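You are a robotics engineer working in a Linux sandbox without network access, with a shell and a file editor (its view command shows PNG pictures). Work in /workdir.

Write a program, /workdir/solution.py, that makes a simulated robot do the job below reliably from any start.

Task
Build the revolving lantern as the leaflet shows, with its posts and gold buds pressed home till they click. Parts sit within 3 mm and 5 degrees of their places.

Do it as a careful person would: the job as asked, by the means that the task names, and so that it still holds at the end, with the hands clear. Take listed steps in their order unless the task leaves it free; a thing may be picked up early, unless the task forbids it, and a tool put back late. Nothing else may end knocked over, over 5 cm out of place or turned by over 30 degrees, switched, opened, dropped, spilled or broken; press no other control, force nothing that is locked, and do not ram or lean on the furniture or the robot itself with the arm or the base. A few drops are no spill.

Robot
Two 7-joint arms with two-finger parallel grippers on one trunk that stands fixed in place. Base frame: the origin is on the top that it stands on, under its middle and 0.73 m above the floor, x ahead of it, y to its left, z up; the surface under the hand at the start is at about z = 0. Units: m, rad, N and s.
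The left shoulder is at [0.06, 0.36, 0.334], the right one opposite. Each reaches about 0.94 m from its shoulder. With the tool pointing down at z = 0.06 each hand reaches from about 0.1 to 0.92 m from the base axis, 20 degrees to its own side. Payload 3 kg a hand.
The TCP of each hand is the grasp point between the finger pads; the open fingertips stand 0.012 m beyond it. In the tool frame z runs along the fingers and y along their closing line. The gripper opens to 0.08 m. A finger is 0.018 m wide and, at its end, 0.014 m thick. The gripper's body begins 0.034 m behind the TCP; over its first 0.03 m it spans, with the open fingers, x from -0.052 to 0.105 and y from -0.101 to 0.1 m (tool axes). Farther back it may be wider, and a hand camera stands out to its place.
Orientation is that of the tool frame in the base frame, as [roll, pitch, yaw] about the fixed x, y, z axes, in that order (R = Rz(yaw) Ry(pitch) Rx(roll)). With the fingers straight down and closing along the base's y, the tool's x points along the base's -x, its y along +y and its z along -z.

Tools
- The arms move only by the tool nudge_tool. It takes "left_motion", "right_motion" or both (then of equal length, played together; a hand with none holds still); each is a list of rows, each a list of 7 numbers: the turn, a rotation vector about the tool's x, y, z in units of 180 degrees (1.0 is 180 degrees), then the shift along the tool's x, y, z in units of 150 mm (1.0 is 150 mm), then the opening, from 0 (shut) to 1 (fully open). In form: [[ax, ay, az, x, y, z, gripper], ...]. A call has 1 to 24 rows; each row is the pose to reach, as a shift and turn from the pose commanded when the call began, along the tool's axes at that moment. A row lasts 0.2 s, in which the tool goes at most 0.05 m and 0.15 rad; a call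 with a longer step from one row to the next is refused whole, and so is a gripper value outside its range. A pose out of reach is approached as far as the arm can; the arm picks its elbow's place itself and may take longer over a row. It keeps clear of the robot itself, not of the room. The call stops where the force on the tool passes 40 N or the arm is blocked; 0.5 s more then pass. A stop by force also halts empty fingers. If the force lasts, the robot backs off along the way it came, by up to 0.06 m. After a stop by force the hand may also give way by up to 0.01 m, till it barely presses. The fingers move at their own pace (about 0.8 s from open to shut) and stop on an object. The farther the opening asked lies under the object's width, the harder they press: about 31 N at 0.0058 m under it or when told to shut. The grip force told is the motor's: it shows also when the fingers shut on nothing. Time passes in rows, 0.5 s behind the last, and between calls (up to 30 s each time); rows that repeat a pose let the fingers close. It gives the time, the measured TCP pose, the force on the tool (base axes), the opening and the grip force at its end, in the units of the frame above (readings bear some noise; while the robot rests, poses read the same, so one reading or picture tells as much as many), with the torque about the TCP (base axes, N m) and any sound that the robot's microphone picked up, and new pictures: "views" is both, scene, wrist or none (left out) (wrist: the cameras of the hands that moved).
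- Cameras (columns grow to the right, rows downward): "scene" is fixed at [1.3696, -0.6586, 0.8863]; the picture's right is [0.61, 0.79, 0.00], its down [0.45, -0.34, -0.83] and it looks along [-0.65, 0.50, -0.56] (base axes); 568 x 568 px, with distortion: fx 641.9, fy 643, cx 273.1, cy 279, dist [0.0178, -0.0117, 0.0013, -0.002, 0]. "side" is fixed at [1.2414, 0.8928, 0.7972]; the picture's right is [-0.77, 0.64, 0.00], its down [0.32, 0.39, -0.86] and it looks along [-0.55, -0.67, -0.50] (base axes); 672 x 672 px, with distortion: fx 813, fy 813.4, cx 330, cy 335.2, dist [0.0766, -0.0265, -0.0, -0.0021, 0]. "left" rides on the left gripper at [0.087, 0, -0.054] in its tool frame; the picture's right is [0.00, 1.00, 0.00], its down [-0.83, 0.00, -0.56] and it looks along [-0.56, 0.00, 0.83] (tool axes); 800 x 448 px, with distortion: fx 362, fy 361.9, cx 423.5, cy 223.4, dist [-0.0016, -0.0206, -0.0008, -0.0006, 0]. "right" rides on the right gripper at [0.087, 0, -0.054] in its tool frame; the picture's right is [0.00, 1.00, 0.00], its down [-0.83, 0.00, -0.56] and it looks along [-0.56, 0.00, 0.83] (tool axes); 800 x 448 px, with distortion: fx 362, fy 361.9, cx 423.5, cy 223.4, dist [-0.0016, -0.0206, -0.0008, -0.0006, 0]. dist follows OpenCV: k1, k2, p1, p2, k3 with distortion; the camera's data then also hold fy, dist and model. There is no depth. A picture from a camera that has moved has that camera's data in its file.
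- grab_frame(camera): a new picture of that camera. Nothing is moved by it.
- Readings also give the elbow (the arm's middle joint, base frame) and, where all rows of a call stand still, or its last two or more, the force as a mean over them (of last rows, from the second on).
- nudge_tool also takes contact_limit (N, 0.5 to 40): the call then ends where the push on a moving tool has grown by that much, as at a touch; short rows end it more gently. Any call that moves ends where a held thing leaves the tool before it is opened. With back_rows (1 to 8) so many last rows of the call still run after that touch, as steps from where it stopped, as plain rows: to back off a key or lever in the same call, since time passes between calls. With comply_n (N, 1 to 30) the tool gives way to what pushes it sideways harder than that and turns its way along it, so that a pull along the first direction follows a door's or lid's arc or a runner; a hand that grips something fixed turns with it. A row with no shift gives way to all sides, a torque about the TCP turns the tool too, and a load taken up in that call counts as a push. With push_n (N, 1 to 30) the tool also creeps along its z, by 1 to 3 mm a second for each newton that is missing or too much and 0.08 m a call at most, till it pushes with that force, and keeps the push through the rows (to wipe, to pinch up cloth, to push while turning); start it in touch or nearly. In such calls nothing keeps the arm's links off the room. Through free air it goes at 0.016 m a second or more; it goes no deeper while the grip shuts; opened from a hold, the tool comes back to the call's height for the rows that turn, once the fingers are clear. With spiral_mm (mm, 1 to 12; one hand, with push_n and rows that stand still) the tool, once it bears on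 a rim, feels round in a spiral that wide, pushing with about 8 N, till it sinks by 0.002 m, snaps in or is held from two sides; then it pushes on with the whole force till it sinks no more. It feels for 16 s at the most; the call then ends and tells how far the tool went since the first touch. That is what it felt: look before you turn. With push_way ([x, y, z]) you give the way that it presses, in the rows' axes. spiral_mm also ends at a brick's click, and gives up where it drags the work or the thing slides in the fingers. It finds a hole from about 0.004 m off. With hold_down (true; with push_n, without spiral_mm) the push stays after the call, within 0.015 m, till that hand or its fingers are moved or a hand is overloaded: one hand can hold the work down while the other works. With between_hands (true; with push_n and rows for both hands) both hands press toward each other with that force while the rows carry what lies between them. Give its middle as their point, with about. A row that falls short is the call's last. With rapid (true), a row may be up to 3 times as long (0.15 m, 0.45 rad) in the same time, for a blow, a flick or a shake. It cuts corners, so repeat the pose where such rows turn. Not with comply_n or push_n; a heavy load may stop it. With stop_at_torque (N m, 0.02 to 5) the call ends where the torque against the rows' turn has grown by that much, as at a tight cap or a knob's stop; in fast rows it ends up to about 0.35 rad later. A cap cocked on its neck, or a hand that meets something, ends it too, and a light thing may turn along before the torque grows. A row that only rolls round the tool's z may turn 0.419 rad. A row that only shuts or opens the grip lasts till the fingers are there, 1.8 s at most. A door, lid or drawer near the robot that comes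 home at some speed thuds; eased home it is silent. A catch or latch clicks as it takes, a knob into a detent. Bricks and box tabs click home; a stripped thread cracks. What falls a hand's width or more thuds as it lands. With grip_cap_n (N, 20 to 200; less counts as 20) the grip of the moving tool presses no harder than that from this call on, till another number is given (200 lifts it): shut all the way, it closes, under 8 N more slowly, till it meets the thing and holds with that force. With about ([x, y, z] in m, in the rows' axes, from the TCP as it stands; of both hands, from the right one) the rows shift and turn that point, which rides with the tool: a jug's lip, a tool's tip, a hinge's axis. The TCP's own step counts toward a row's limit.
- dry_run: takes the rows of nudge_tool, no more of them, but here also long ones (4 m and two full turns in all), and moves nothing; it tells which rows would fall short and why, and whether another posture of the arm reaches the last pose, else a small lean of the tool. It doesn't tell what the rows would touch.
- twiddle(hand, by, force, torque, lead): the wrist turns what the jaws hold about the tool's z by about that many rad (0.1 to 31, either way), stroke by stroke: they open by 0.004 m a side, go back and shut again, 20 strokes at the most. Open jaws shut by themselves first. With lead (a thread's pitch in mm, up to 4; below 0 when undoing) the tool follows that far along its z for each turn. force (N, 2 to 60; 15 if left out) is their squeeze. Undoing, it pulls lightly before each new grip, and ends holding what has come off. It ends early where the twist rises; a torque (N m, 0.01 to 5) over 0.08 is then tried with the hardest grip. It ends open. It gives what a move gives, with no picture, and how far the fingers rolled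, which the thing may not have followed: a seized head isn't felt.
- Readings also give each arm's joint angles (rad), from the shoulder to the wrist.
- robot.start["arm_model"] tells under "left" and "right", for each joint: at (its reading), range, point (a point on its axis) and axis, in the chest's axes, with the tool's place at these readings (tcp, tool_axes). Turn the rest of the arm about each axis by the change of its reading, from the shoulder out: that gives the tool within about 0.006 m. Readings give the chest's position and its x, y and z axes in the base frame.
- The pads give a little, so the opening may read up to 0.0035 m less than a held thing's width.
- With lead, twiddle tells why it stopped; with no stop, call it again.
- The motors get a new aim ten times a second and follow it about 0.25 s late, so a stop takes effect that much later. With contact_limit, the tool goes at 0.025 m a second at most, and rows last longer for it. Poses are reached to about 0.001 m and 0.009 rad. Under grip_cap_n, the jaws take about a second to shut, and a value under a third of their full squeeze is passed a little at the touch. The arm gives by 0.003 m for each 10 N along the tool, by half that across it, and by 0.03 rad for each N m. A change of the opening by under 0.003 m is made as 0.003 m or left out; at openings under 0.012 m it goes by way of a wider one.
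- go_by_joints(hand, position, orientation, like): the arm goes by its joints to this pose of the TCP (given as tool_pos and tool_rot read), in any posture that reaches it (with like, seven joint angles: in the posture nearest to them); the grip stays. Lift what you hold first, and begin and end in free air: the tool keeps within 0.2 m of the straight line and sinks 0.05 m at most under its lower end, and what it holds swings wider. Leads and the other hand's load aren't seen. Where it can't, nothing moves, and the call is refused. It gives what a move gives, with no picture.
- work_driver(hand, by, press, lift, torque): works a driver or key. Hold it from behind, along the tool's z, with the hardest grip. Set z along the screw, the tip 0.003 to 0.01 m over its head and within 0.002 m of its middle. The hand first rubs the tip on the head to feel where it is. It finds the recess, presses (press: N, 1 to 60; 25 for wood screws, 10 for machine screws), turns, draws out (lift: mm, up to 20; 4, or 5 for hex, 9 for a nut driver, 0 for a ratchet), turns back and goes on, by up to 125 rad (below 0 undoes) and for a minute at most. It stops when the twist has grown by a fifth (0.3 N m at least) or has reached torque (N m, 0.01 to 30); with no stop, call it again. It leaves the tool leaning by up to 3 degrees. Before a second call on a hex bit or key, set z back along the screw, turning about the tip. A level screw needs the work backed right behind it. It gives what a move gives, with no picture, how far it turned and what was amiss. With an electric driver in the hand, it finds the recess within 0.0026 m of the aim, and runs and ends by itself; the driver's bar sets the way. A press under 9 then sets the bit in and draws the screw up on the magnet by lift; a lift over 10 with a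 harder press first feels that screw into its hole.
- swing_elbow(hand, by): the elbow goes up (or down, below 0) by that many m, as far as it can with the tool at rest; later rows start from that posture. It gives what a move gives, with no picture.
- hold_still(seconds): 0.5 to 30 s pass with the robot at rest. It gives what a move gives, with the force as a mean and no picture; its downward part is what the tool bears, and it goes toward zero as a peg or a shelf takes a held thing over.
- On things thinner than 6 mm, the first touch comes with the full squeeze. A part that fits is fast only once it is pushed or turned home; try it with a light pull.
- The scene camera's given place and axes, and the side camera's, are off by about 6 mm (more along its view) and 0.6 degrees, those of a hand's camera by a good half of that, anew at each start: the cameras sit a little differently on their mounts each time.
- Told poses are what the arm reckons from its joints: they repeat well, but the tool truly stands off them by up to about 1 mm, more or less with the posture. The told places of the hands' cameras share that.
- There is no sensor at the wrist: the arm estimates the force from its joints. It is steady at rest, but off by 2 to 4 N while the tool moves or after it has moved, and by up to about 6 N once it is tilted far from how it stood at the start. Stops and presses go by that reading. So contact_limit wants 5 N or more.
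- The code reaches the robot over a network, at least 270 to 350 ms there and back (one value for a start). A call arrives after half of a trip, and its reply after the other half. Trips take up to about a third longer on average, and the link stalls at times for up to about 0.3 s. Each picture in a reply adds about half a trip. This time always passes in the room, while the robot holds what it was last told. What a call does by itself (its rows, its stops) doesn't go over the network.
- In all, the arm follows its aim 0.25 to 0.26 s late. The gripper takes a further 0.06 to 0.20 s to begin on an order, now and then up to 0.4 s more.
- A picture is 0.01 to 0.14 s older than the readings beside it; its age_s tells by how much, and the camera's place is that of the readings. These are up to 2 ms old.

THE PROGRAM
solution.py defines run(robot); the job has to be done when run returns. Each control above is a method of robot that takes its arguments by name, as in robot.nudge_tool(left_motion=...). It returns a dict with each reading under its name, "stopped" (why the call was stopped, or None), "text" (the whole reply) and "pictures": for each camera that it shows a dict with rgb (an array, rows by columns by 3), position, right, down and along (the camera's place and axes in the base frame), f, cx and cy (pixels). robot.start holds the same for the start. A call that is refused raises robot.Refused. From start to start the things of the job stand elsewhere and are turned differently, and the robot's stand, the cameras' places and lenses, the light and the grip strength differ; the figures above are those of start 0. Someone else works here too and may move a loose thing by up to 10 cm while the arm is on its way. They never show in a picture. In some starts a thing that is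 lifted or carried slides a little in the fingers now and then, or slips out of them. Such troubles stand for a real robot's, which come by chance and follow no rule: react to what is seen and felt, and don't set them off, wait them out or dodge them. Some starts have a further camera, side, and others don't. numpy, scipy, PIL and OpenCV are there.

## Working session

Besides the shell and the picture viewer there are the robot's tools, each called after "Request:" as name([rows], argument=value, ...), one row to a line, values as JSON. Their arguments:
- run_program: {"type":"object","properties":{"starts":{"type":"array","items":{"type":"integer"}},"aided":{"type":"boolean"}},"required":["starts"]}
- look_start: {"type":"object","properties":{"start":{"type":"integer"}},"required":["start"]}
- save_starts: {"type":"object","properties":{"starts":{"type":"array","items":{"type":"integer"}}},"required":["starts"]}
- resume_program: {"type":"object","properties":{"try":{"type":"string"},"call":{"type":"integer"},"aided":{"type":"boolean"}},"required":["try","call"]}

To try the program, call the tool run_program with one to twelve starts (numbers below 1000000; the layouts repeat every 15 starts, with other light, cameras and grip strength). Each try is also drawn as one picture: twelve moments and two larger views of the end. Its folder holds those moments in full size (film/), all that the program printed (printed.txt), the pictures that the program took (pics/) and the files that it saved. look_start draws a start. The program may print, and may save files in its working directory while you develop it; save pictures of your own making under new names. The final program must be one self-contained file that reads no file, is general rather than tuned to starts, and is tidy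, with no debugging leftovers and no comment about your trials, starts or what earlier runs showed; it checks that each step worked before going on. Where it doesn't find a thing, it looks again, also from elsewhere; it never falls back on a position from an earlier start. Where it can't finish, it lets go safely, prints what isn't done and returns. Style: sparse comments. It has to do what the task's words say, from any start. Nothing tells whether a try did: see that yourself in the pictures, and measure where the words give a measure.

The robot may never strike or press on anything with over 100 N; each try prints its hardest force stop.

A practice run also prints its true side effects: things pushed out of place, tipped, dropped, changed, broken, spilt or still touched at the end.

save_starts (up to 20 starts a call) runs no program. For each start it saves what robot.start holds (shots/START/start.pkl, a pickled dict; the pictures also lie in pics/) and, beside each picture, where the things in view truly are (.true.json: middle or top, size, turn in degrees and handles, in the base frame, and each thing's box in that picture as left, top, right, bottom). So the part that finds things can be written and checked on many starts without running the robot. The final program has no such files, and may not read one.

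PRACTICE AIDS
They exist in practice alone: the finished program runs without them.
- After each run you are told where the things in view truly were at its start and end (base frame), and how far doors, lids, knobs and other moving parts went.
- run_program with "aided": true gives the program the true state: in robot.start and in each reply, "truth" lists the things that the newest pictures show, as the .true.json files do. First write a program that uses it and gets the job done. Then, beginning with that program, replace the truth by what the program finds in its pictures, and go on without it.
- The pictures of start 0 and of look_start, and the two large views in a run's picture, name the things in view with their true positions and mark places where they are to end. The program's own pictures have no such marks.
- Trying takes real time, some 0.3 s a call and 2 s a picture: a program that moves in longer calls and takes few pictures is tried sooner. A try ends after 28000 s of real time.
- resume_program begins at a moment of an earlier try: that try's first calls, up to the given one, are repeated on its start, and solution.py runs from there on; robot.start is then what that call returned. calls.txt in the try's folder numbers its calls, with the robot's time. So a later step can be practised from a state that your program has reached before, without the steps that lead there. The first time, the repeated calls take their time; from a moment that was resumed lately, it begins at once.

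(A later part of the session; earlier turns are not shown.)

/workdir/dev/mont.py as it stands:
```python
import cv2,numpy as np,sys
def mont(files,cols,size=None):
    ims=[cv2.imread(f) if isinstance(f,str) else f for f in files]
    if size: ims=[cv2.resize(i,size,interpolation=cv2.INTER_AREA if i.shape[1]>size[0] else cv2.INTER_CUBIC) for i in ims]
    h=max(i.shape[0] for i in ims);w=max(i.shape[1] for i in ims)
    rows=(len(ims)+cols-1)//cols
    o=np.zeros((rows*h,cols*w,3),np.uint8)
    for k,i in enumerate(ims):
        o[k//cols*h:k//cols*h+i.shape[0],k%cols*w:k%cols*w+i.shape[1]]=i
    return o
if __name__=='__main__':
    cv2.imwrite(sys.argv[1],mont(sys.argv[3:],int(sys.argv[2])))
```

View /workdir/runs/002_start1/pics/000_side.png

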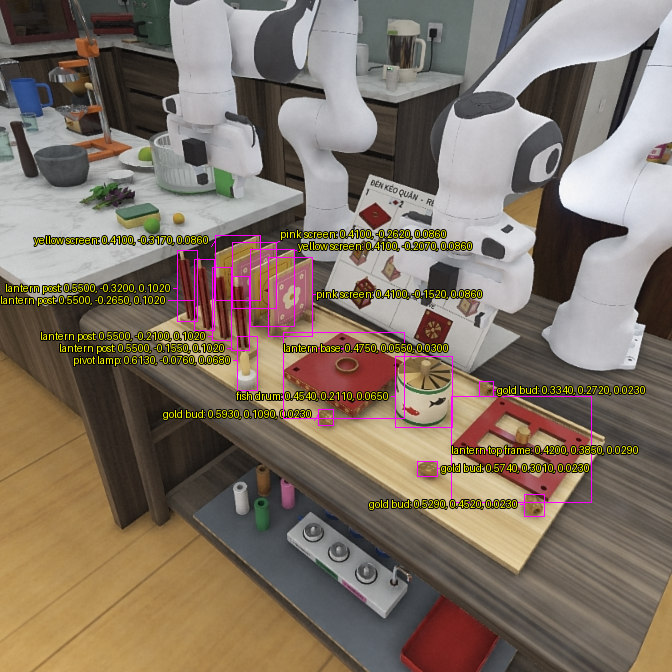

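```bash
cd /workdir; python3 - <<'E'
import pickle,numpy as np
for s in range(15):
    d=pickle.load(open(f'shots/{s}/start.pkl','rb'))
    print(s,list(d['pictures']))
    for c,p in d['pictures'].items():
        print('   ',c,p['rgb'].shape,p['position'],p['f'],p['cx'],p['cy'],p.get('dist'),p.get('model'), p['along'] if c in('left','right') else '')
E
python3 dev/mont.py dev/a.png 2 shots/{1,4,6,9,10,14}/pics/000_left.png
```

```text
0 ['scene', 'right', 'left', 'side']
    scene (568, 568, 3) [ 1.3696 -0.6586  0.8863] 641.9 273.1 279.0 [ 0.0178 -0.0117  0.0013 -0.002   0.    ] radial 
    right (448, 800, 3) [ 0.4761 -0.4011  0.3771] 362.0 423.5 223.4 [-0.0016 -0.0206 -0.0008 -0.0006  0.    ] radial [ 0.5628  0.0014 -0.8266]
    left (448, 800, 3) [0.4648 0.2163 0.4192] 362.0 423.5 223.4 [-0.0016 -0.0206 -0.0008 -0.0006  0.    ] radial [ 5.627e-01  5.000e-04 -8.268e-01]
    side (672, 672, 3) [1.2414 0.8928 0.7972] 813.0 330.0 335.2 [ 0.0766 -0.0265 -0.     -0.0021  0.    ] radial 
1 ['scene', 'right', 'left', 'side']
    scene (568, 568, 3) [ 1.0833 -0.5083  0.7029] 589.6 273.1 279.0 [ 0.0178 -0.0117  0.0013 -0.002   0.    ] radial 
    right (448, 800, 3) [ 0.4411 -0.2032  0.4039] 362.0 423.5 223.4 [-0.0016 -0.0206 -0.0008 -0.0006  0.    ] radial [ 5.623e-01 -1.000e-04 -8.269e-01]
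    left (448, 800, 3) [0.4029 0.2639 0.3182] 362.0 423.5 223.4 [-0.0016 -0.0206 -0.0008 -0.0006  0.    ] radial [ 0.5627  0.     -0.8267]
    side (672, 672, 3) [1.1449 0.5908 0.703 ] 568.0 330.0 335.2 [ 0.0766 -0.0265 -0.     -0.0021  0.    ] radial 
2 ['scene', 'right', 'left', 'side']
    scene (568, 568, 3) [ 1.2712 -0.6274  1.025 ] 782.0 273.1 279.0 [ 0.0178 -0.0117  0.0013 -0.002   0.    ] radial 
    right (448, 800, 3) [ 0.49   -0.3846  0.322 ] 362.0 423.5 223.4 [-0.0016 -0.0206 -0.0008 -0.0006  0.    ] radial [ 0.5621 -0.0012 -0.827 ]
    left (448, 800, 3) [0.5432 0.1433 0.3848] 362.0 423.5 223.4 [-0.0016 -0.0206 -0.0008 -0.0006  0.    ] radial [ 0.5626 -0.0027 -0.8267]
    side (672, 672, 3) [-0.1237  0.1418  0.7947] 621.9 330.0 335.2 [ 0.0766 -0.0265 -0.     -0.0021  0.    ] radial 
3 ['scene', 'right', 'left', 'side']
    scene (568, 568, 3) [ 0.068  -0.7026  0.7732] 635.1 273.1 279.0 [ 0.0178 -0.0117  0.0013 -0.002   0.    ] radial 
    right (448, 800, 3) [ 0.4998 -0.2706  0.3959] 362.0 423.5 223.4 [-0.0016 -0.0206 -0.0008 -0.0006  0.    ] radial [ 0.5632  0.0025 -0.8263]
    left (448, 800, 3) [0.473  0.2676 0.3401] 362.0 423.5 223.4 [-0.0016 -0.0206 -0.0008 -0.0006  0.    ] radial [ 0.5624  0.0021 -0.8269]
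    side (672, 672, 3) [0.7928 0.0975 1.161 ] 749.1 330.0 335.2 [ 0.0766 -0.0265 -0.     -0.0021  0.    ] radial 
4 ['scene', 'right', 'left', 'side']
    scene (568, 568, 3) [ 0.9904 -0.7078  0.8783] 637.3 273.1 279.0 [ 0.0178 -0.0117  0.0013 -0.002   0.    ] radial 
    right (448, 800, 3) [ 0.3324 -0.3094  0.3536] 362.0 423.5 223.4 [-0.0016 -0.0206 -0.0008 -0.0006  0.    ] radial [ 0.5622  0.0013 -0.827 ]
    left (448, 800, 3) [0.5901 0.1405 0.3223] 362.0 423.5 223.4 [-0.0016 -0.0206 -0.0008 -0.0006  0.    ] radial [ 5.645e-01 -1.000e-04 -8.254e-01]
    side (672, 672, 3) [ 1.2475 -1.0305  1.5209] 897.9 330.0 335.2 [ 0.0766 -0.0265 -0.     -0.0021  0.    ] radial 
5 ['scene', 'right', 'left', 'side']
    scene (568, 568, 3) [ 0.4053 -0.6227  0.7558] 582.3 273.1 279.0 [ 0.0178 -0.0117  0.0013 -0.002   0.    ] radial 
    right (448, 800, 3) [ 0.5261 -0.1715  0.4032] 362.0 423.5 223.4 [-0.0016 -0.0206 -0.0008 -0.0006  0.    ] radial [ 0.5621  0.0012 -0.8271]
    left (448, 800, 3) [0.4194 0.2478 0.3965] 362.0 423.5 223.4 [-0.0016 -0.0206 -0.0008 -0.0006  0.    ] radial [ 0.5622  0.0016 -0.8271]
    side (672, 672, 3) [0.7012 0.2256 1.0758] 604.7 330.0 335.2 [ 0.0766 -0.0265 -0.     -0.0021  0.    ] radial 
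6 ['scene', 'right', 'left', 'side']
    scene (568, 568, 3) [ 0.9105 -0.9319  0.8071] 782.0 273.1 279.0 [ 0.0178 -0.0117  0.0013 -0.002   0.    ] radial 
    right (448, 800, 3) [ 0.4685 -0.0689  0.3743] 362.0 423.5 223.4 [-0.0016 -0.0206 -0.0008 -0.0006  0.    ] radial [ 0.5636  0.0013 -0.826 ]
    left (448, 800, 3) [0.35   0.2914 0.4114] 362.0 423.5 223.4 [-0.0016 -0.0206 -0.0008 -0.0006  0.    ] radial [ 0.5627  0.0009 -0.8266]
    side (672, 672, 3) [1.4385 0.9381 1.3837] 897.9 330.0 335.2 [ 0.0766 -0.0265 -0.     -0.0021  0.    ] radial 
7 ['scene', 'right', 'left', 'side']
    scene (568, 568, 3) [0.9146 0.7088 0.7213] 535.8 273.1 279.0 [ 0.0178 -0.0117  0.0013 -0.002   0.    ] radial 
    right (448, 800, 3) [ 0.4812 -0.3854  0.3709] 362.0 423.5 223.4 [-0.0016 -0.0206 -0.0008 -0.0006  0.    ] radial [ 5.623e-01  6.000e-04 -8.270e-01]
    left (448, 800, 3) [0.4415 0.1774 0.394 ] 362.0 423.5 223.4 [-0.0016 -0.0206 -0.0008 -0.0006  0.    ] radial [ 5.624e-01 -1.000e-04 -8.269e-01]
    side (672, 672, 3) [ 1.2845 -0.8203  0.9157] 897.9 330.0 335.2 [ 0.0766 -0.0265 -0.     -0.0021  0.    ] radial 
8 ['scene', 'right', 'left', 'side']
    scene (568, 568, 3) [ 0.8189 -0.7508  0.7208] 572.9 273.1 279.0 [ 0.0178 -0.0117  0.0013 -0.002   0.    ] radial 
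    right (448, 800, 3) [ 0.3778 -0.2835  0.4078] 362.0 423.5 223.4 [-0.0016 -0.0206 -0.0008 -0.0006  0.    ] radial [ 5.611e-01 -2.000e-04 -8.278e-01]
    left (448, 800, 3) [0.5361 0.1776 0.3896] 362.0 423.5 223.4 [-0.0016 -0.0206 -0.0008 -0.0006  0.    ] radial [ 0.5618 -0.0009 -0.8273]
    side (672, 672, 3) [ 1.4937 -1.0677  1.139 ] 897.9 330.0 335.2 [ 0.0766 -0.0265 -0.     -0.0021  0.    ] radial 
9 ['scene', 'right', 'left', 'side']
    scene (568, 568, 3) [1.3519 0.8902 0.8489] 669.6 273.1 279.0 [ 0.0178 -0.0117  0.0013 -0.002   0.    ] radial 
    right (448, 800, 3) [ 0.4734 -0.202   0.3489] 362.0 423.5 223.4 [-0.0016 -0.0206 -0.0008 -0.0006  0.    ] radial [ 5.618e-01 -2.000e-04 -8.273e-01]
    left (448, 800, 3) [0.4917 0.276  0.4205] 362.0 423.5 223.4 [-0.0016 -0.0206 -0.0008 -0.0006  0.    ] radial [ 0.5604 -0.0014 -0.8282]
    side (672, 672, 3) [1.1314 1.4477 1.0533] 897.9 330.0 335.2 [ 0.0766 -0.0265 -0.     -0.0021  0.    ] radial 
10 ['scene', 'right', 'left', 'side']
    scene (568, 568, 3) [-0.107  -0.087   0.8688] 471.3 273.1 279.0 [ 0.0178 -0.0117  0.0013 -0.002   0.    ] radial 
    right (448, 800, 3) [ 0.5035 -0.2721  0.3888] 362.0 423.5 223.4 [-0.0016 -0.0206 -0.0008 -0.0006  0.    ] radial [ 5.602e-01  5.000e-04 -8.284e-01]
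    left (448, 800, 3) [0.5022 0.2539 0.3179] 362.0 423.5 223.4 [-0.0016 -0.0206 -0.0008 -0.0006  0.    ] radial [ 0.561   0.0013 -0.8279]
    side (672, 672, 3) [1.2034 1.4195 1.114 ] 897.9 330.0 335.2 [ 0.0766 -0.0265 -0.     -0.0021  0.    ] radial 
11 ['scene', 'right', 'left', 'side']
    scene (568, 568, 3) [ 0.0674 -0.5473  0.6782] 626.6 273.1 279.0 [ 0.0178 -0.0117  0.0013 -0.002   0.    ] radial 
    right (448, 800, 3) [ 0.4691 -0.2209  0.4139] 362.0 423.5 223.4 [-0.0016 -0.0206 -0.0008 -0.0006  0.    ] radial [ 0.5616 -0.0024 -0.8274]
    left (448, 800, 3) [0.5294 0.2858 0.3145] 362.0 423.5 223.4 [-0.0016 -0.0206 -0.0008 -0.0006  0.    ] radial [ 0.5626 -0.0022 -0.8267]
    side (672, 672, 3) [ 1.0019 -0.6496  0.5123] 677.3 330.0 335.2 [ 0.0766 -0.0265 -0.     -0.0021  0.    ] radial 
12 ['scene', 'right', 'left', 'side']
    scene (568, 568, 3) [0.9678 0.5953 0.8896] 508.6 273.1 279.0 [ 0.0178 -0.0117  0.0013 -0.002   0.    ] radial 
    right (448, 800, 3) [ 0.5466 -0.1632  0.3993] 362.0 423.5 223.4 [-0.0016 -0.0206 -0.0008 -0.0006  0.    ] radial [ 0.5637  0.0011 -0.826 ]
    left (448, 800, 3) [0.5054 0.3242 0.3961] 362.0 423.5 223.4 [-0.0016 -0.0206 -0.0008 -0.0006  0.    ] radial [ 5.632e-01  6.000e-04 -8.264e-01]
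    side (672, 672, 3) [ 1.1715 -1.0578  1.2669] 897.9 330.0 335.2 [ 0.0766 -0.0265 -0.     -0.0021  0.    ] radial 
13 ['scene', 'right', 'left', 'side']
    scene (568, 568, 3) [0.9046 0.4999 0.8996] 512.5 273.1 279.0 [ 0.0178 -0.0117  0.0013 -0.002   0.    ] radial 
    right (448, 800, 3) [ 0.479  -0.2773  0.4031] 362.0 423.5 223.4 [-0.0016 -0.0206 -0.0008 -0.0006  0.    ] radial [ 5.620e-01  7.000e-04 -8.272e-01]
    left (448, 800, 3) [0.4265 0.2458 0.4017] 362.0 423.5 223.4 [-0.0016 -0.0206 -0.0008 -0.0006  0.    ] radial [ 5.624e-01 -5.000e-04 -8.268e-01]
    side (672, 672, 3) [ 0.8489 -0.1216  1.0135] 518.5 330.0 335.2 [ 0.0766 -0.0265 -0.     -0.0021  0.    ] radial 
14 ['scene', 'right', 'left', 'side']
    scene (568, 568, 3) [ 0.9149 -0.5586  0.8629] 557.3 273.1 279.0 [ 0.0178 -0.0117  0.0013 -0.002   0.    ] radial 
    right (448, 800, 3) [ 0.4308 -0.3841  0.4169] 362.0 423.5 223.4 [-0.0016 -0.0206 -0.0008 -0.0006  0.    ] radial [ 5.629e-01  6.000e-04 -8.265e-01]
    left (448, 800, 3) [0.5301 0.1718 0.3247] 362.0 423.5 223.4 [-0.0016 -0.0206 -0.0008 -0.0006  0.    ] radial [ 5.631e-01  2.000e-04 -8.264e-01]
    side (672, 672, 3) [ 1.1917 -0.9987  1.4033] 897.9 330.0 335.2 [ 0.0766 -0.0265 -0.     -0.0021  0.    ] radial 
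```

View /workdir/dev/a.png

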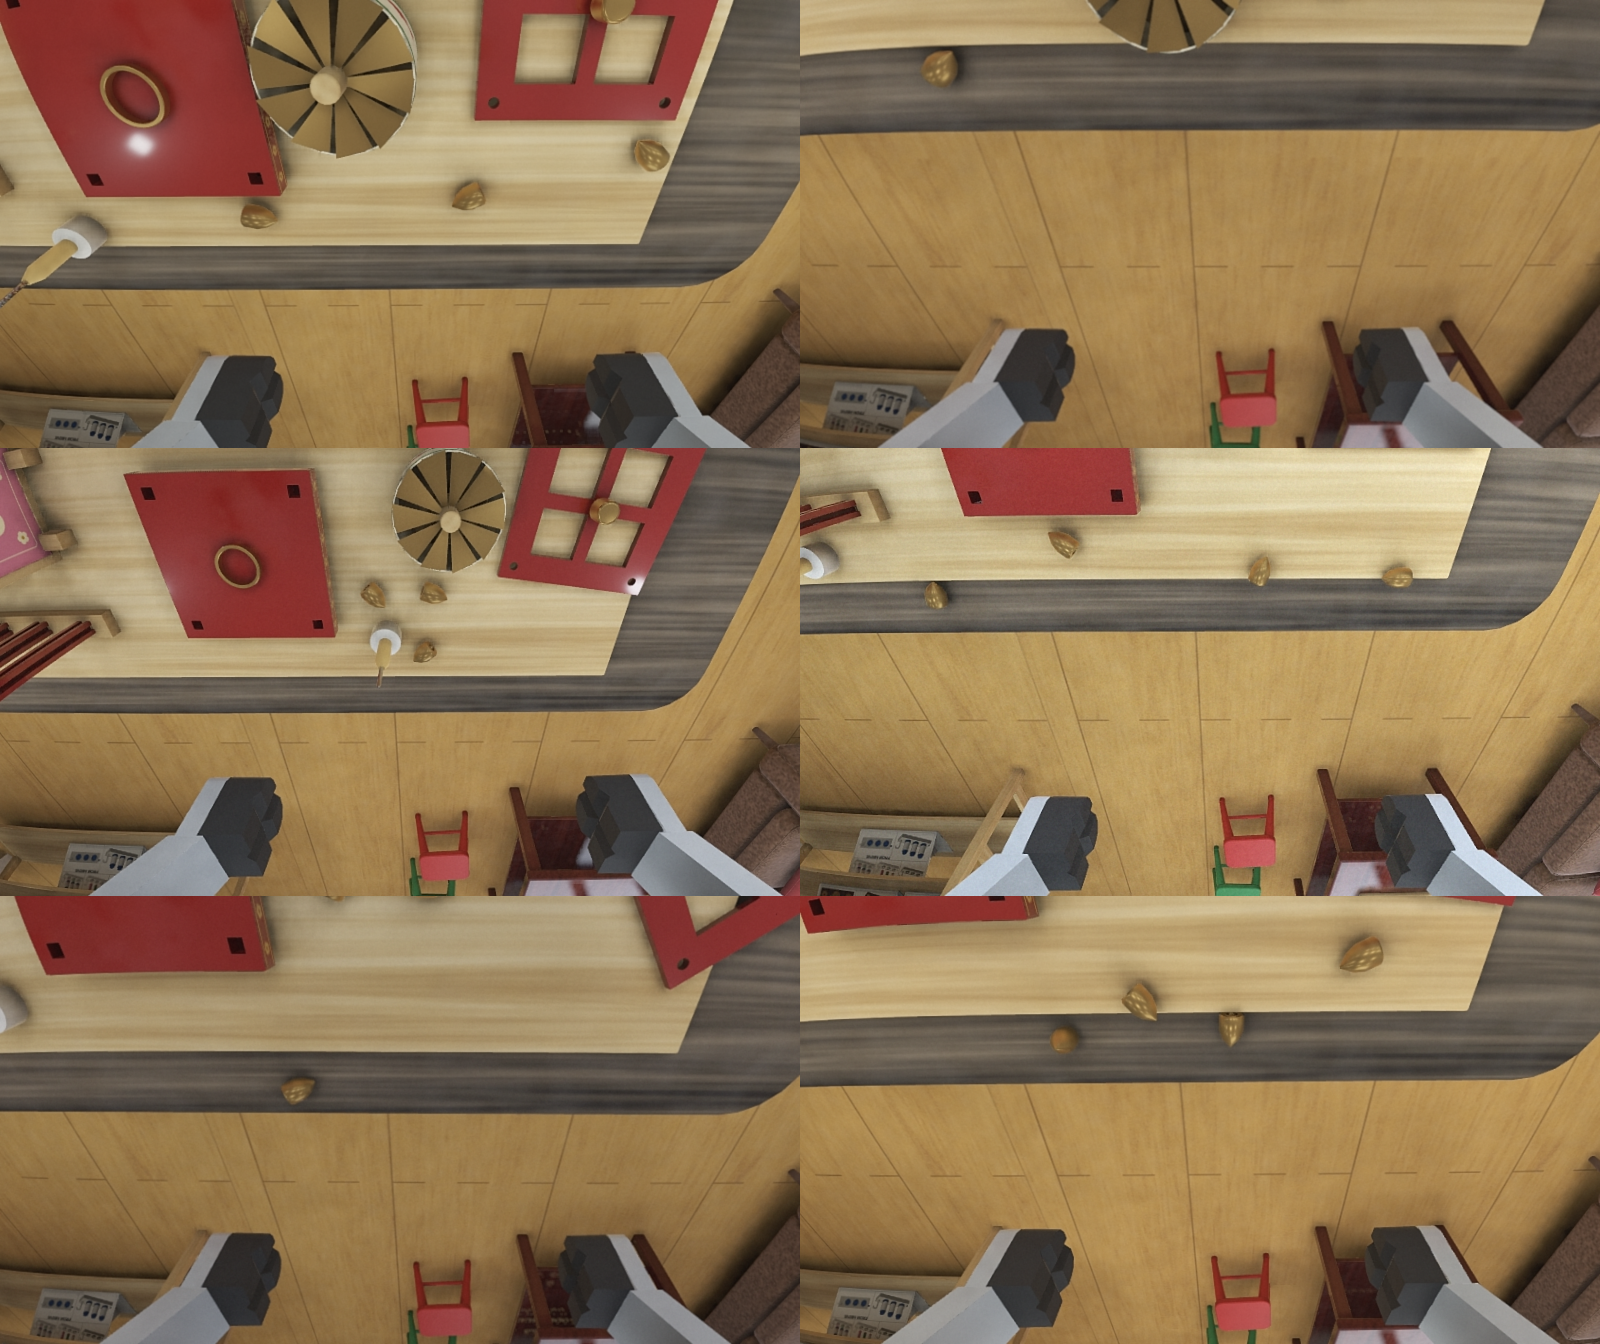

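```bash
cd /workdir; cat > dev/lib0.py <<'E'
import numpy as np, cv2, pickle, time
from scipy.spatial.transform import Rotation as Rot
np.set_printoptions(precision=4,suppress=True,linewidth=200)
def rv(v): return Rot.from_rotvec(np.asarray(v,float)).as_matrix()
def logR(R): return Rot.from_matrix(R).as_rotvec()
DOWN=np.diag([-1.,1,-1])
def ori(yaw=0,pitch=0,roll=0):
    return rv([0,0,np.radians(yaw)])@rv([0,np.radians(pitch),0])@rv([np.radians(roll),0,0])@DOWN
class H:
    def __init__(s,robot,side):
        s.r=robot; s.side=side; s.st=robot.start; s.g=min(1,robot.start[side+'_opening']/0.08); s.n=0
    def pose(s):
        return np.array(s.st[s.side+'_tool_pos']),Rot.from_euler('xyz',s.st[s.side+'_tool_rot']).as_matrix()
    def get(s,k): return s.st[s.side+'_'+k]
    def move(s,p=None,R=None,g=None,step=0.04,astep=0.14,extra=0,**kw):
        p0,R0=s.pose()
        p=p0 if p is None else np.array(p,float); R=R0 if R is None else R
        if g is not None: s.g=g
        d=R0.T@(p-p0); w=logR(R0.T@R)
        n=max(1,int(np.ceil(max(np.linalg.norm(d)/step,np.linalg.norm(w)/astep))))
        if n+extra>24:
            s.move(p0+(p-p0)/2,R0@rv(w/2),step=step,astep=astep,**kw)
            return s.move(p,R,step=step,astep=astep,extra=extra,**kw)
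        rows=[list(w*k/n/np.pi)+list(d*k/n/0.15)+[s.g] for k in list(range(1,n+1))+[n]*extra]
        s.st=s.r.nudge_tool(**{s.side+'_motion':[[float(x) for x in r] for r in rows]},**kw)
        return s.st
    def rel(s,d,**kw):
        return s.move(s.pose()[0]+np.array(d),**kw)
    def show(s,tag=''):
        p,R=s.pose()
        print(tag,s.side,'t',s.st['clock'],p,np.degrees(logR(R@DOWN.T)).round(2),'F',s.get('wrist_force'),'M',s.get('moment'),'op',s.get('opening'),'gf',s.get('grip_force'),'q',s.get('joint angles'),s.st['stopped'],s.st.get('sound',''))
    def pic(s,name):
        o=s.r.grab_frame(camera=s.side)
        pic=o['pictures'][s.side]; pic['tool']=s.pose(); pic['truth']=o.get('truth')
        pickle.dump(pic,open(name+'.pkl','wb'))
        cv2.imwrite(name+'.png',pic['rgb'][:,:,::-1])
        return pic
E
cat > dev/e1.py <<'E'
def run(robot):
    L=H(robot,'left');R=H(robot,'right')
    print([a for a in dir(robot) if not a.startswith('_')])
    L.move([0.45,0.5,0.38]);L.show()
    print(L.st['text']); print(L.st.keys())
    R.move([0.5,-0.1,0.38],ori(90));R.show()
    R.move([0.5,0.0,0.36],ori(179));R.show()
    R.move([0.40,0.055,0.30],ori(180,-15));R.show();o=R.pic('leaf0')
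    for i,y in enumerate([-0.05,0.055,0.16]):
        R.move([0.31,y,0.26],ori(180,-15));R.show();R.pic('leafa%d'%i)
    for i,y in enumerate([0.14,-0.03]):
        R.move([0.35,y,0.20],ori(180,-15));R.show();R.pic('leafb%d'%i)
    R.move([0.42,0.0,0.33],ori(180,-15))
    o=robot.grab_frame(camera='scene'); print(o.keys()); print(o['text'])
E
cat dev/lib0.py dev/e1.py > solution.py
```

```text
(no output)
```

Request:
run_program(starts=[1], aided=true)

```text
start 1: the program ran to its end; ended at 24 s after 17 calls; force stops 0; side effects: none; picture: runs/003_start1/film.png
truly, at the start (base frame, m): pivot lamp middle [0.613, -0.076, 0.068], turned -132.0 degrees; fish drum middle [0.454, 0.211, 0.065], turned -170.0 degrees; yellow screen middle [0.41, -0.317, 0.086], turned -180.0 degrees; yellow screen middle [0.41, -0.207, 0.086], turned -180.0 degrees; pink screen middle [0.41, -0.262, 0.086], turned -180.0 degrees; pink screen middle [0.41, -0.152, 0.086], turned -180.0 degrees; lantern top frame middle [0.42, 0.385, 0.029], turned 90.0 degrees; lantern post middle [0.55, -0.32, 0.102], turned 90.0 degrees; lantern post middle [0.55, -0.265, 0.102], turned 90.0 degrees; lantern post middle [0.55, -0.21, 0.102], turned 90.0 degrees; lantern post middle [0.55, -0.155, 0.102], turned 90.0 degrees; gold bud middle [0.529, 0.452, 0.023], turned -40.0 degrees; gold bud middle [0.593, 0.109, 0.023], turned 167.0 degrees; gold bud middle [0.334, 0.272, 0.023], turned 153.0 degrees; gold bud middle [0.574, 0.301, 0.023], turned 29.0 degrees; lantern base middle [0.475, 0.055, 0.03], turned 90.0 degrees
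truly, at the end (base frame, m): pivot lamp middle [0.613, -0.076, 0.068], turned -132.0 degrees; fish drum middle [0.454, 0.211, 0.065], turned -170.0 degrees; yellow screen middle [0.41, -0.317, 0.086], turned -180.0 degrees; yellow screen middle [0.41, -0.207, 0.086], turned -180.0 degrees; pink screen middle [0.41, -0.262, 0.086], turned -180.0 degrees; pink screen middle [0.41, -0.152, 0.086], turned -180.0 degrees; lantern top frame middle [0.42, 0.385, 0.029], turned 90.0 degrees; lantern post middle [0.55, -0.32, 0.102], turned 90.0 degrees; lantern post middle [0.55, -0.265, 0.102], turned 90.0 degrees; lantern post middle [0.55, -0.21, 0.102], turned 90.0 degrees; lantern post middle [0.55, -0.155, 0.102], turned 90.0 degrees; gold bud middle [0.529, 0.452, 0.023], turned -40.0 degrees; gold bud middle [0.593, 0.109, 0.023], turned 167.0 degrees; gold bud middle [0.334, 0.272, 0.023], turned 153.0 degrees; gold bud middle [0.574, 0.301, 0.023], turned 29.0 degrees; lantern base middle [0.475, 0.055, 0.03], turned 90.0 degrees
 -0.443, -0.098, 2.396, -0.044, 1.187, -0.305]
left_elbow: [-0.001, 0.3543, 0.6549]
right_tool_pos: [0.5288, -0.2022, 0.3509]
right_tool_rot: [-3.142, 0.0, 3.141]
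right_wrist_force: [-0.3, -0.6, -0.9]
right_moment: [0.0, -0.05, -0.02]
right_opening: 0.0801
right_grip_force: 0.1
right_joint angles: [0.209, -0.173, 0.11, 2.217, 0.021, 1.098, 0.309]
right_elbow: [0.0839, -0.346, 0.6589]
left joints allow a turn about the tool's z of: [4.189, -3.316]
chest position: [0.0001, -0.0001, 0.3338]
chest axes: [[1.0, 0.0001, 0.0], [-0.0001, 1.0, 0.0], [0.0, 0.0, 1.0]]
dict_keys(['stopped', 'text', 'clock', 'left_tool_pos', 'left_tool_rot', 'left_wrist_force', 'left_moment', 'left_opening', 'left_grip_force', 'left_joint angles', 'left_elbow', 'right_tool_pos', 'right_tool_rot', 'right_wrist_force', 'right_moment', 'right_opening', 'right_grip_force', 'right_joint angles', 'right_elbow', "left joints allow a turn about the tool's z of", 'chest position', 'chest axes', 'truth', 'pictures'])
 right t 5.4 [ 0.5002 -0.0996  0.3795] [ 0.03  0.12 89.99] F [-1.8, 0.5, 0.1] M [-0.17, -0.16, 0.23] op 0.0801 gf 0.1 q [0.4, -0.141, 0.127, 2.105, 0.019, 1.178, -1.051] None 
 right t 8.6 [0.4996 0.0004 0.36  ] [  0.     0.32 179.43] F [-1.4, -1.5, -0.2] M [0.16, -0.04, -0.03] op 0.0801 gf 0.1 q [0.503, 0.044, 0.187, 1.941, -0.012, 1.159, -2.436] None 
 right t 10.2 [0.4002 0.055  0.3006] [ 23.25  -0.27 177.85] F [-2.2, -1.0, 1.3] M [-0.07, -0.36, -0.06] op 0.0801 gf 0.1 q [0.564, 0.099, 0.267, 2.007, 0.178, 1.218, -2.377] None 
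 right t 12.4 [ 0.3104 -0.0506  0.26  ] [ 23.33  -0.59 178.43] F [-1.2, 0.6, -0.3] M [-0.17, 0.0, -0.04] op 0.0801 gf 0.1 q [0.559, -0.264, 0.251, 2.52, 0.29, 1.077, -2.51] None 
 right t 15.0 [0.3101 0.0547 0.2594] [ -23.65   -0.11 -178.15] F [-0.9, -0.4, -0.1] M [-0.14, -0.25, 0.14] op 0.0801 gf 0.1 q [0.614, -0.017, 0.344, 2.264, 0.251, 1.063, -2.33] None 
 right t 16.8 [0.3097 0.1612 0.2589] [ 23.5    0.55 178.34] F [-1.1, -1.8, -1.0] M [0.02, -0.03, 0.08] op 0.0801 gf 0.0 q [0.691, 0.253, 0.394, 1.939, 0.147, 1.101, -2.133] None 
 right t 19.2 [0.3497 0.1398 0.2007] [ 23.14  -0.17 178.38] F [-0.6, -1.0, 1.4] M [0.0, -0.11, 0.04] op 0.0801 gf 0.1 q [0.648, 0.337, 0.365, 1.981, 0.119, 0.984, -2.213] None 
 right t 21.4 [ 0.3501 -0.0297  0.1994] [ -23.73    0.41 -178.07] F [-2.2, 1.1, -0.2] M [-0.29, -0.15, -0.02] op 0.0801 gf 0.0 q [0.473, -0.021, 0.316, 2.44, 0.246, 0.923, -2.527] None 
dict_keys(['stopped', 'text', 'taken', 'truth', 'pictures'])
taken
```

```bash
cd /workdir; ls runs/003_start1 runs/003_start1/*/; cat runs/003_start1/calls.txt | cut -c1-200; head -3 runs/003_start1/printed.txt; python3 dev/mont.py dev/a.png 2 runs/003_start1/leaf*.png
```

```text
runs/003_start1:
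calls.txt
film
film.png
leaf0.pkl
leaf0.png
leafa0.pkl
leafa0.png
leafa1.pkl
leafa1.png
leafa2.pkl
leafa2.png
leafb0.pkl
leafb0.png
leafb1.pkl
leafb1.png
pics
printed.txt
solution.py

runs/003_start1/film/:
00_0s.png
01_5s.png
02_5s.png
03_10s.png
04_10s.png
05_17s.png
06_17s.png
07_23s.png
08_23s.png
09_24s.png
10_24s.png
11_24s.png

runs/003_start1/pics/:
000_left.json
000_left.png
000_right.json
000_right.png
000_scene.json
000_scene.png
000_side.json
000_side.png
006_right.json
006_right.png
009_right.json
009_right.png
011_right.json
011_right.png
014_right.json
014_right.png
016_right.json
016_right.png
018_right.json
018_right.png
021_scene.json
021_scene.png
1 2.3 s nudge_tool
2 5.4 s nudge_tool
3 8.6 s nudge_tool
4 10.2 s nudge_tool
5 10.5 s grab_frame
6 12.4 s nudge_tool
7 12.7 s grab_frame
8 15.0 s nudge_tool
9 15.3 s grab_frame
10 16.8 s nudge_tool
11 17.1 s grab_frame
12 19.2 s nudge_tool
13 19.5 s grab_frame
14 21.4 s nudge_tool
15 21.7 s grab_frame
16 23.5 s nudge_tool
17 23.8 s grab_frame
['Refused', 'start']
 left t 2.3 [0.4502 0.5002 0.3801] [-0.09 -0.    0.03] F [0.4, -2.0, 0.9] M [0.41, 0.11, 0.05] op 0.0801 gf 0.0 q [-0.234, -0.443, -0.098, 2.396, -0.044, 1.187, -0.305] None 
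clock: 2.3
```

View /workdir/dev/a.png

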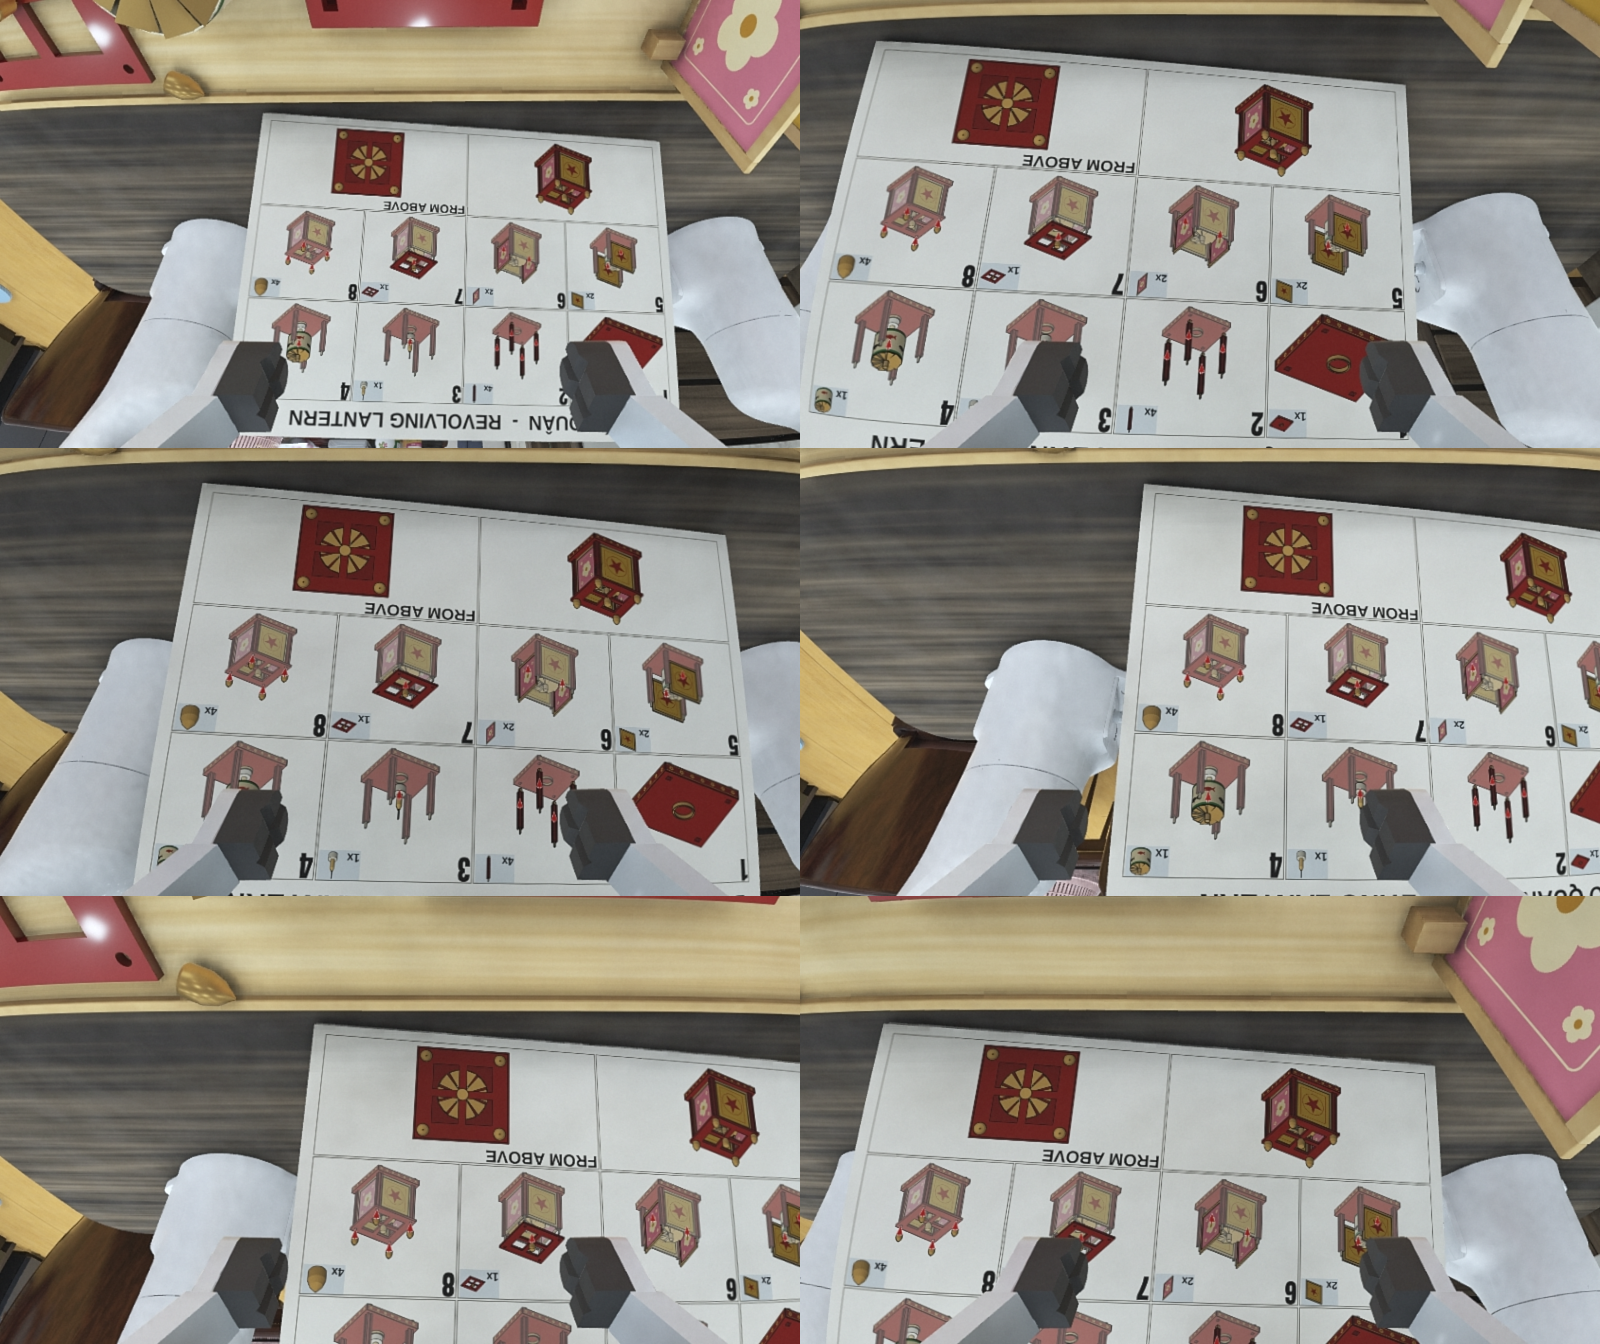

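```bash
cd /workdir; python3 - <<'E'
import cv2,numpy as np
a=cv2.imread('runs/003_start1/leafa0.png')[30:448,0:640][::-1,::-1]
b=cv2.imread('runs/003_start1/leafb1.png')[110:448,40:680][::-1,::-1]
cv2.imwrite('dev/a.png',cv2.resize(np.vstack([a,b]),None,fx=2.2,fy=2.2,interpolation=cv2.INTER_CUBIC))
E
```

```text
(no output)
```

View /workdir/dev/a.png

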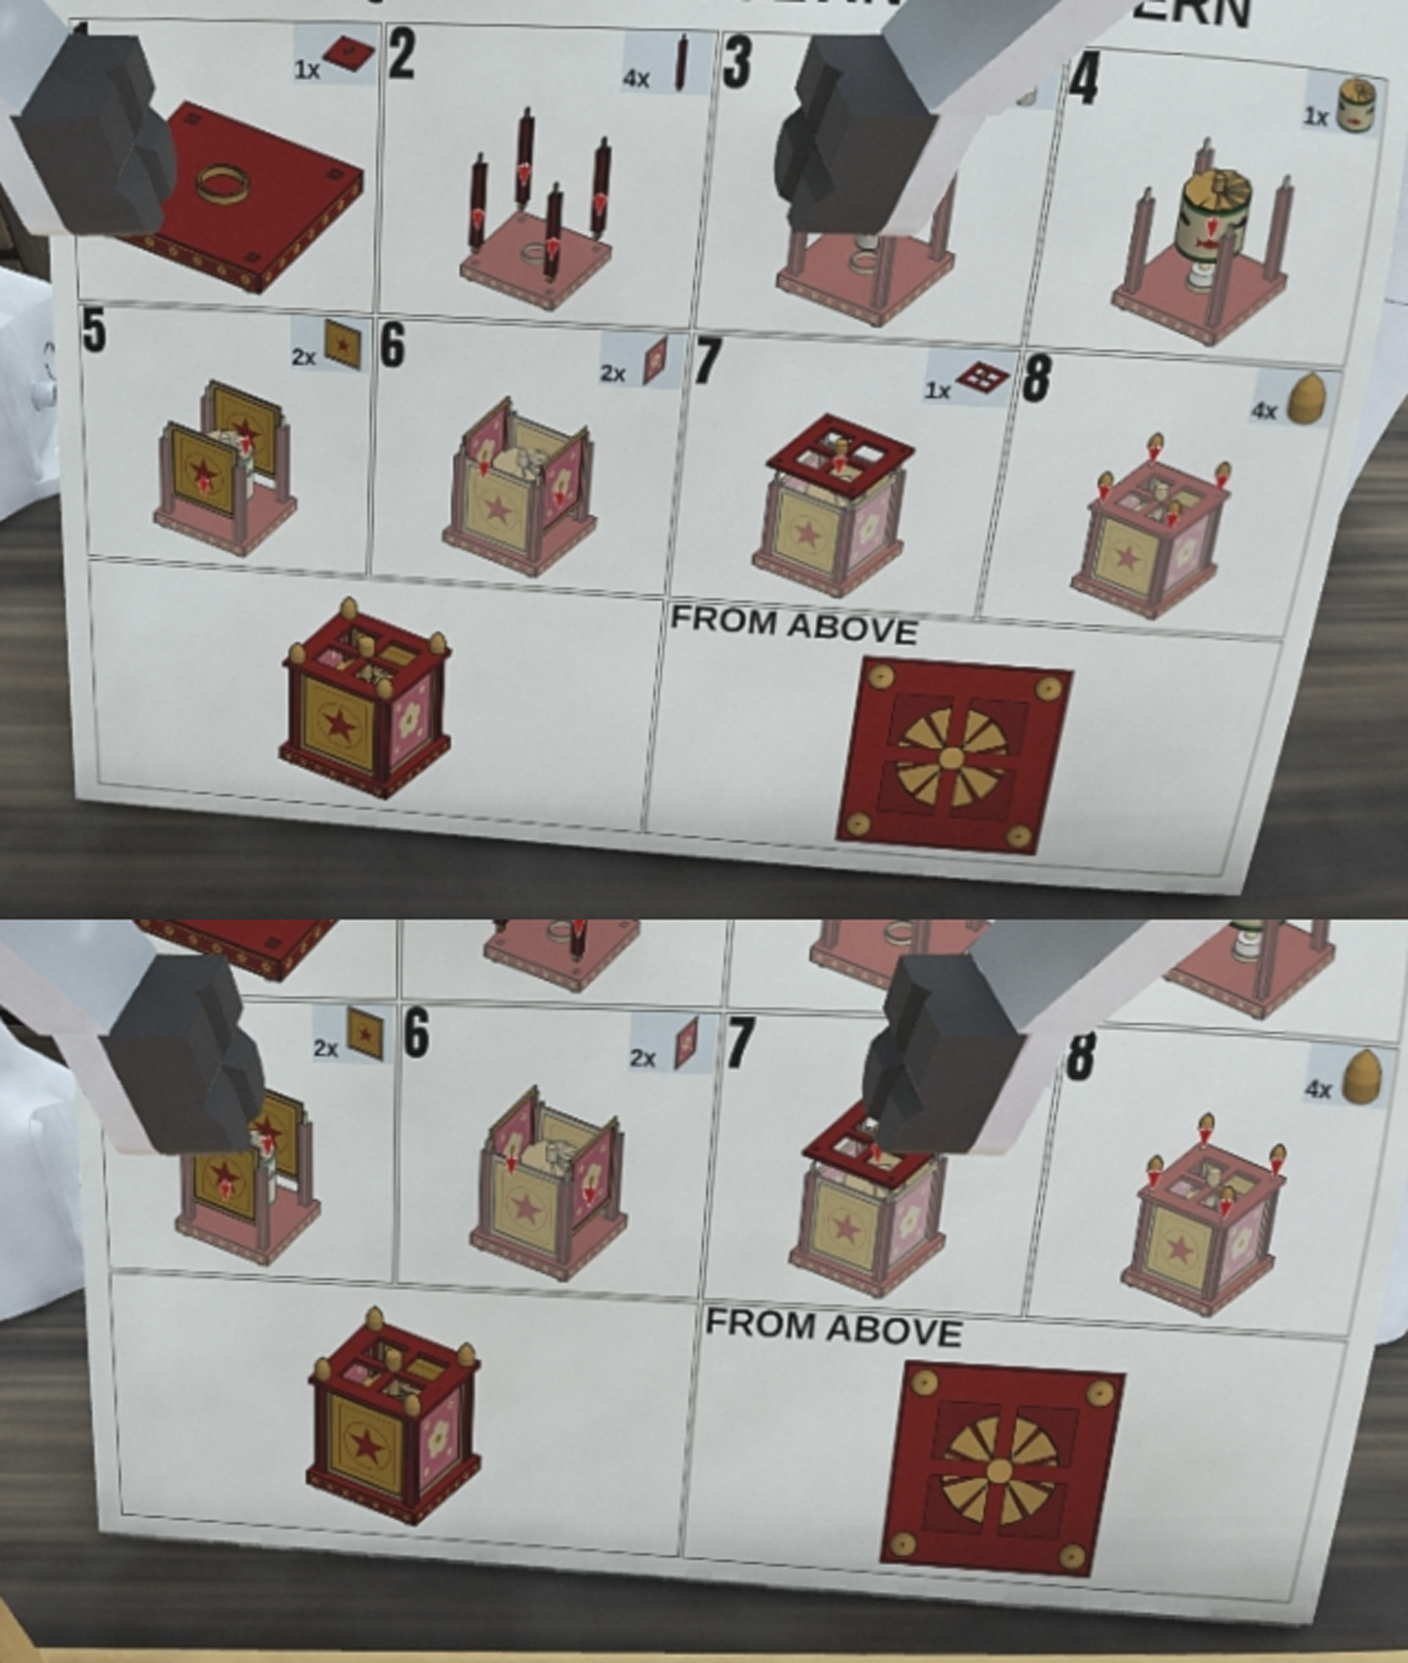

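View /workdir/runs/003_start1/film.png

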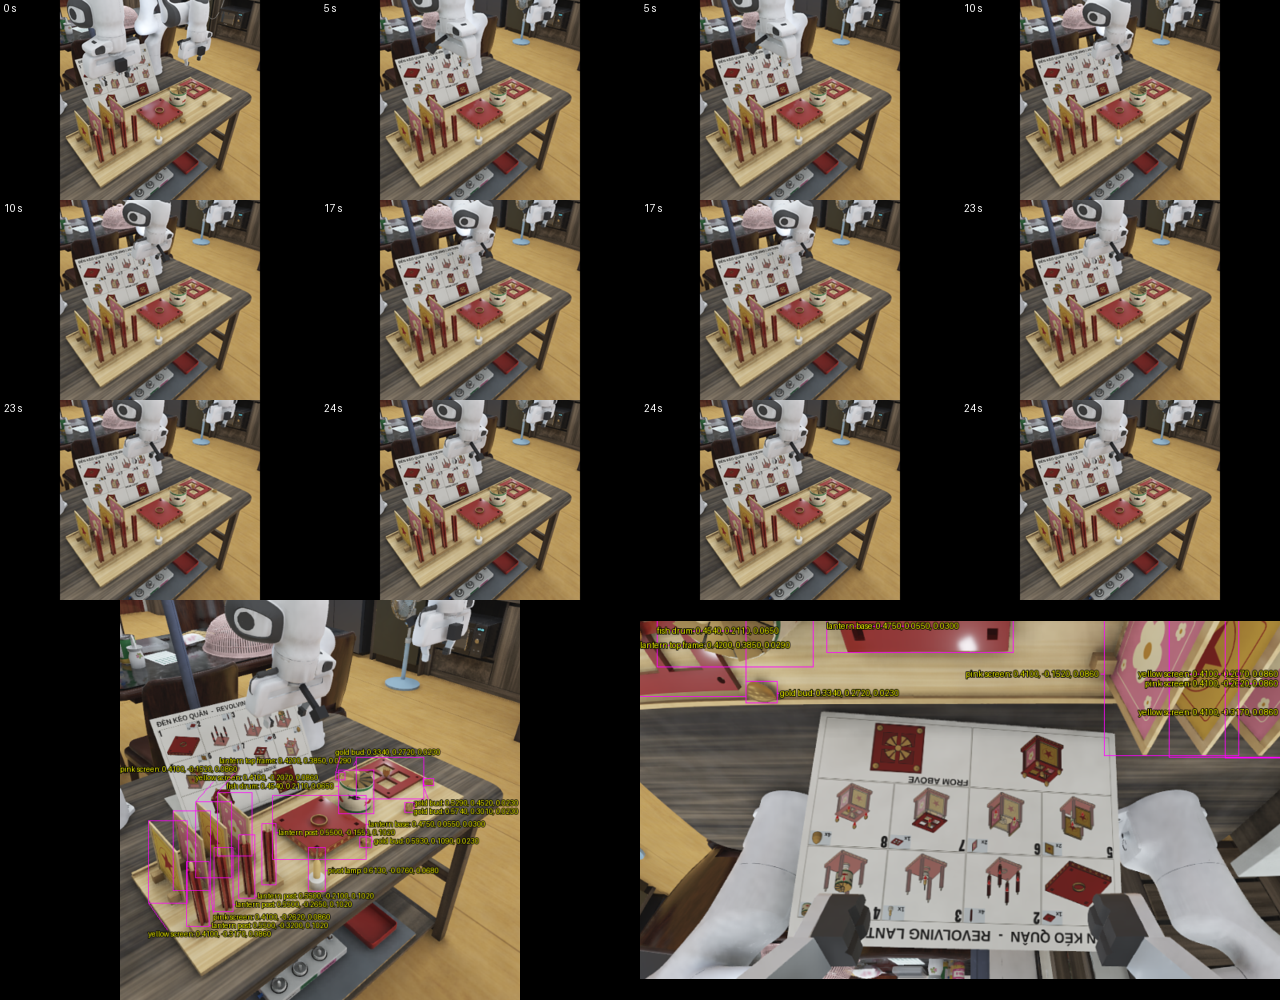

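```bash
cd /workdir; cat > dev/e2.py <<'E'
def look(h,name,tgt,dist,yaw=0,pitch=0,safe=None):
    R=ori(yaw,pitch)
    cam=np.array(tgt)-dist*(R@np.array([-0.5627,0,0.8267]))
    p=cam-R@np.array([0.087,0,-0.054])
    if safe: 
        p0=h.pose()[0]; h.move([p0[0],p0[1],max(safe,p0[2])]); h.move([p[0],p[1],max(safe,p[2])],R)
    h.move(p,R,extra=1); h.show(name); h.pic(name)
def run(robot):
    L=H(robot,'left');R=H(robot,'right')
    L.move([0.45,0.5,0.38])
    look(R,'post0',[0.55,-0.24,0.18],0.15,0,10,0.3)
    look(R,'post1',[0.55,-0.155,0.1],0.2,-90,-20,0.3)
    look(R,'post2',[0.55,-0.155,0.03],0.16,-90,-10)
    look(R,'scr0',[0.41,-0.152,0.08],0.2,-90,-10,0.3)
    look(R,'scr1',[0.41,-0.21,0.15],0.17,0,25,0.3)
    look(R,'base0',[0.475,0.055,0.036],0.2,0,25,0.3)
    look(R,'base1',[0.54,-0.01,0.036],0.12,0,10)
    look(R,'lamp0',[0.613,-0.076,0.07],0.17,-60,-10,0.3)
    R.move([0.5,-0.1,0.33]);R.move([0.5,-0.35,0.33])
    look(L,'drum0',[0.454,0.211,0.11],0.15,0,0,0.3)
    look(L,'drum1',[0.454,0.211,0.08],0.2,-90,-30,0.3)
    look(L,'frame0',[0.42,0.385,0.02],0.19,0,0,0.3)
    look(L,'bud0',[0.574,0.301,0.023],0.12,29,10,0.3)
    look(L,'bud1',[0.574,0.301,0.023],0.12,-61,10,0.2)
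    look(L,'bud2',[0.574,0.301,0.023],0.12,-150,10,0.2)
    L.rel([0,0,0.2])
E
cat dev/lib0.py dev/e2.py > solution.py
```

```text
(no output)
```

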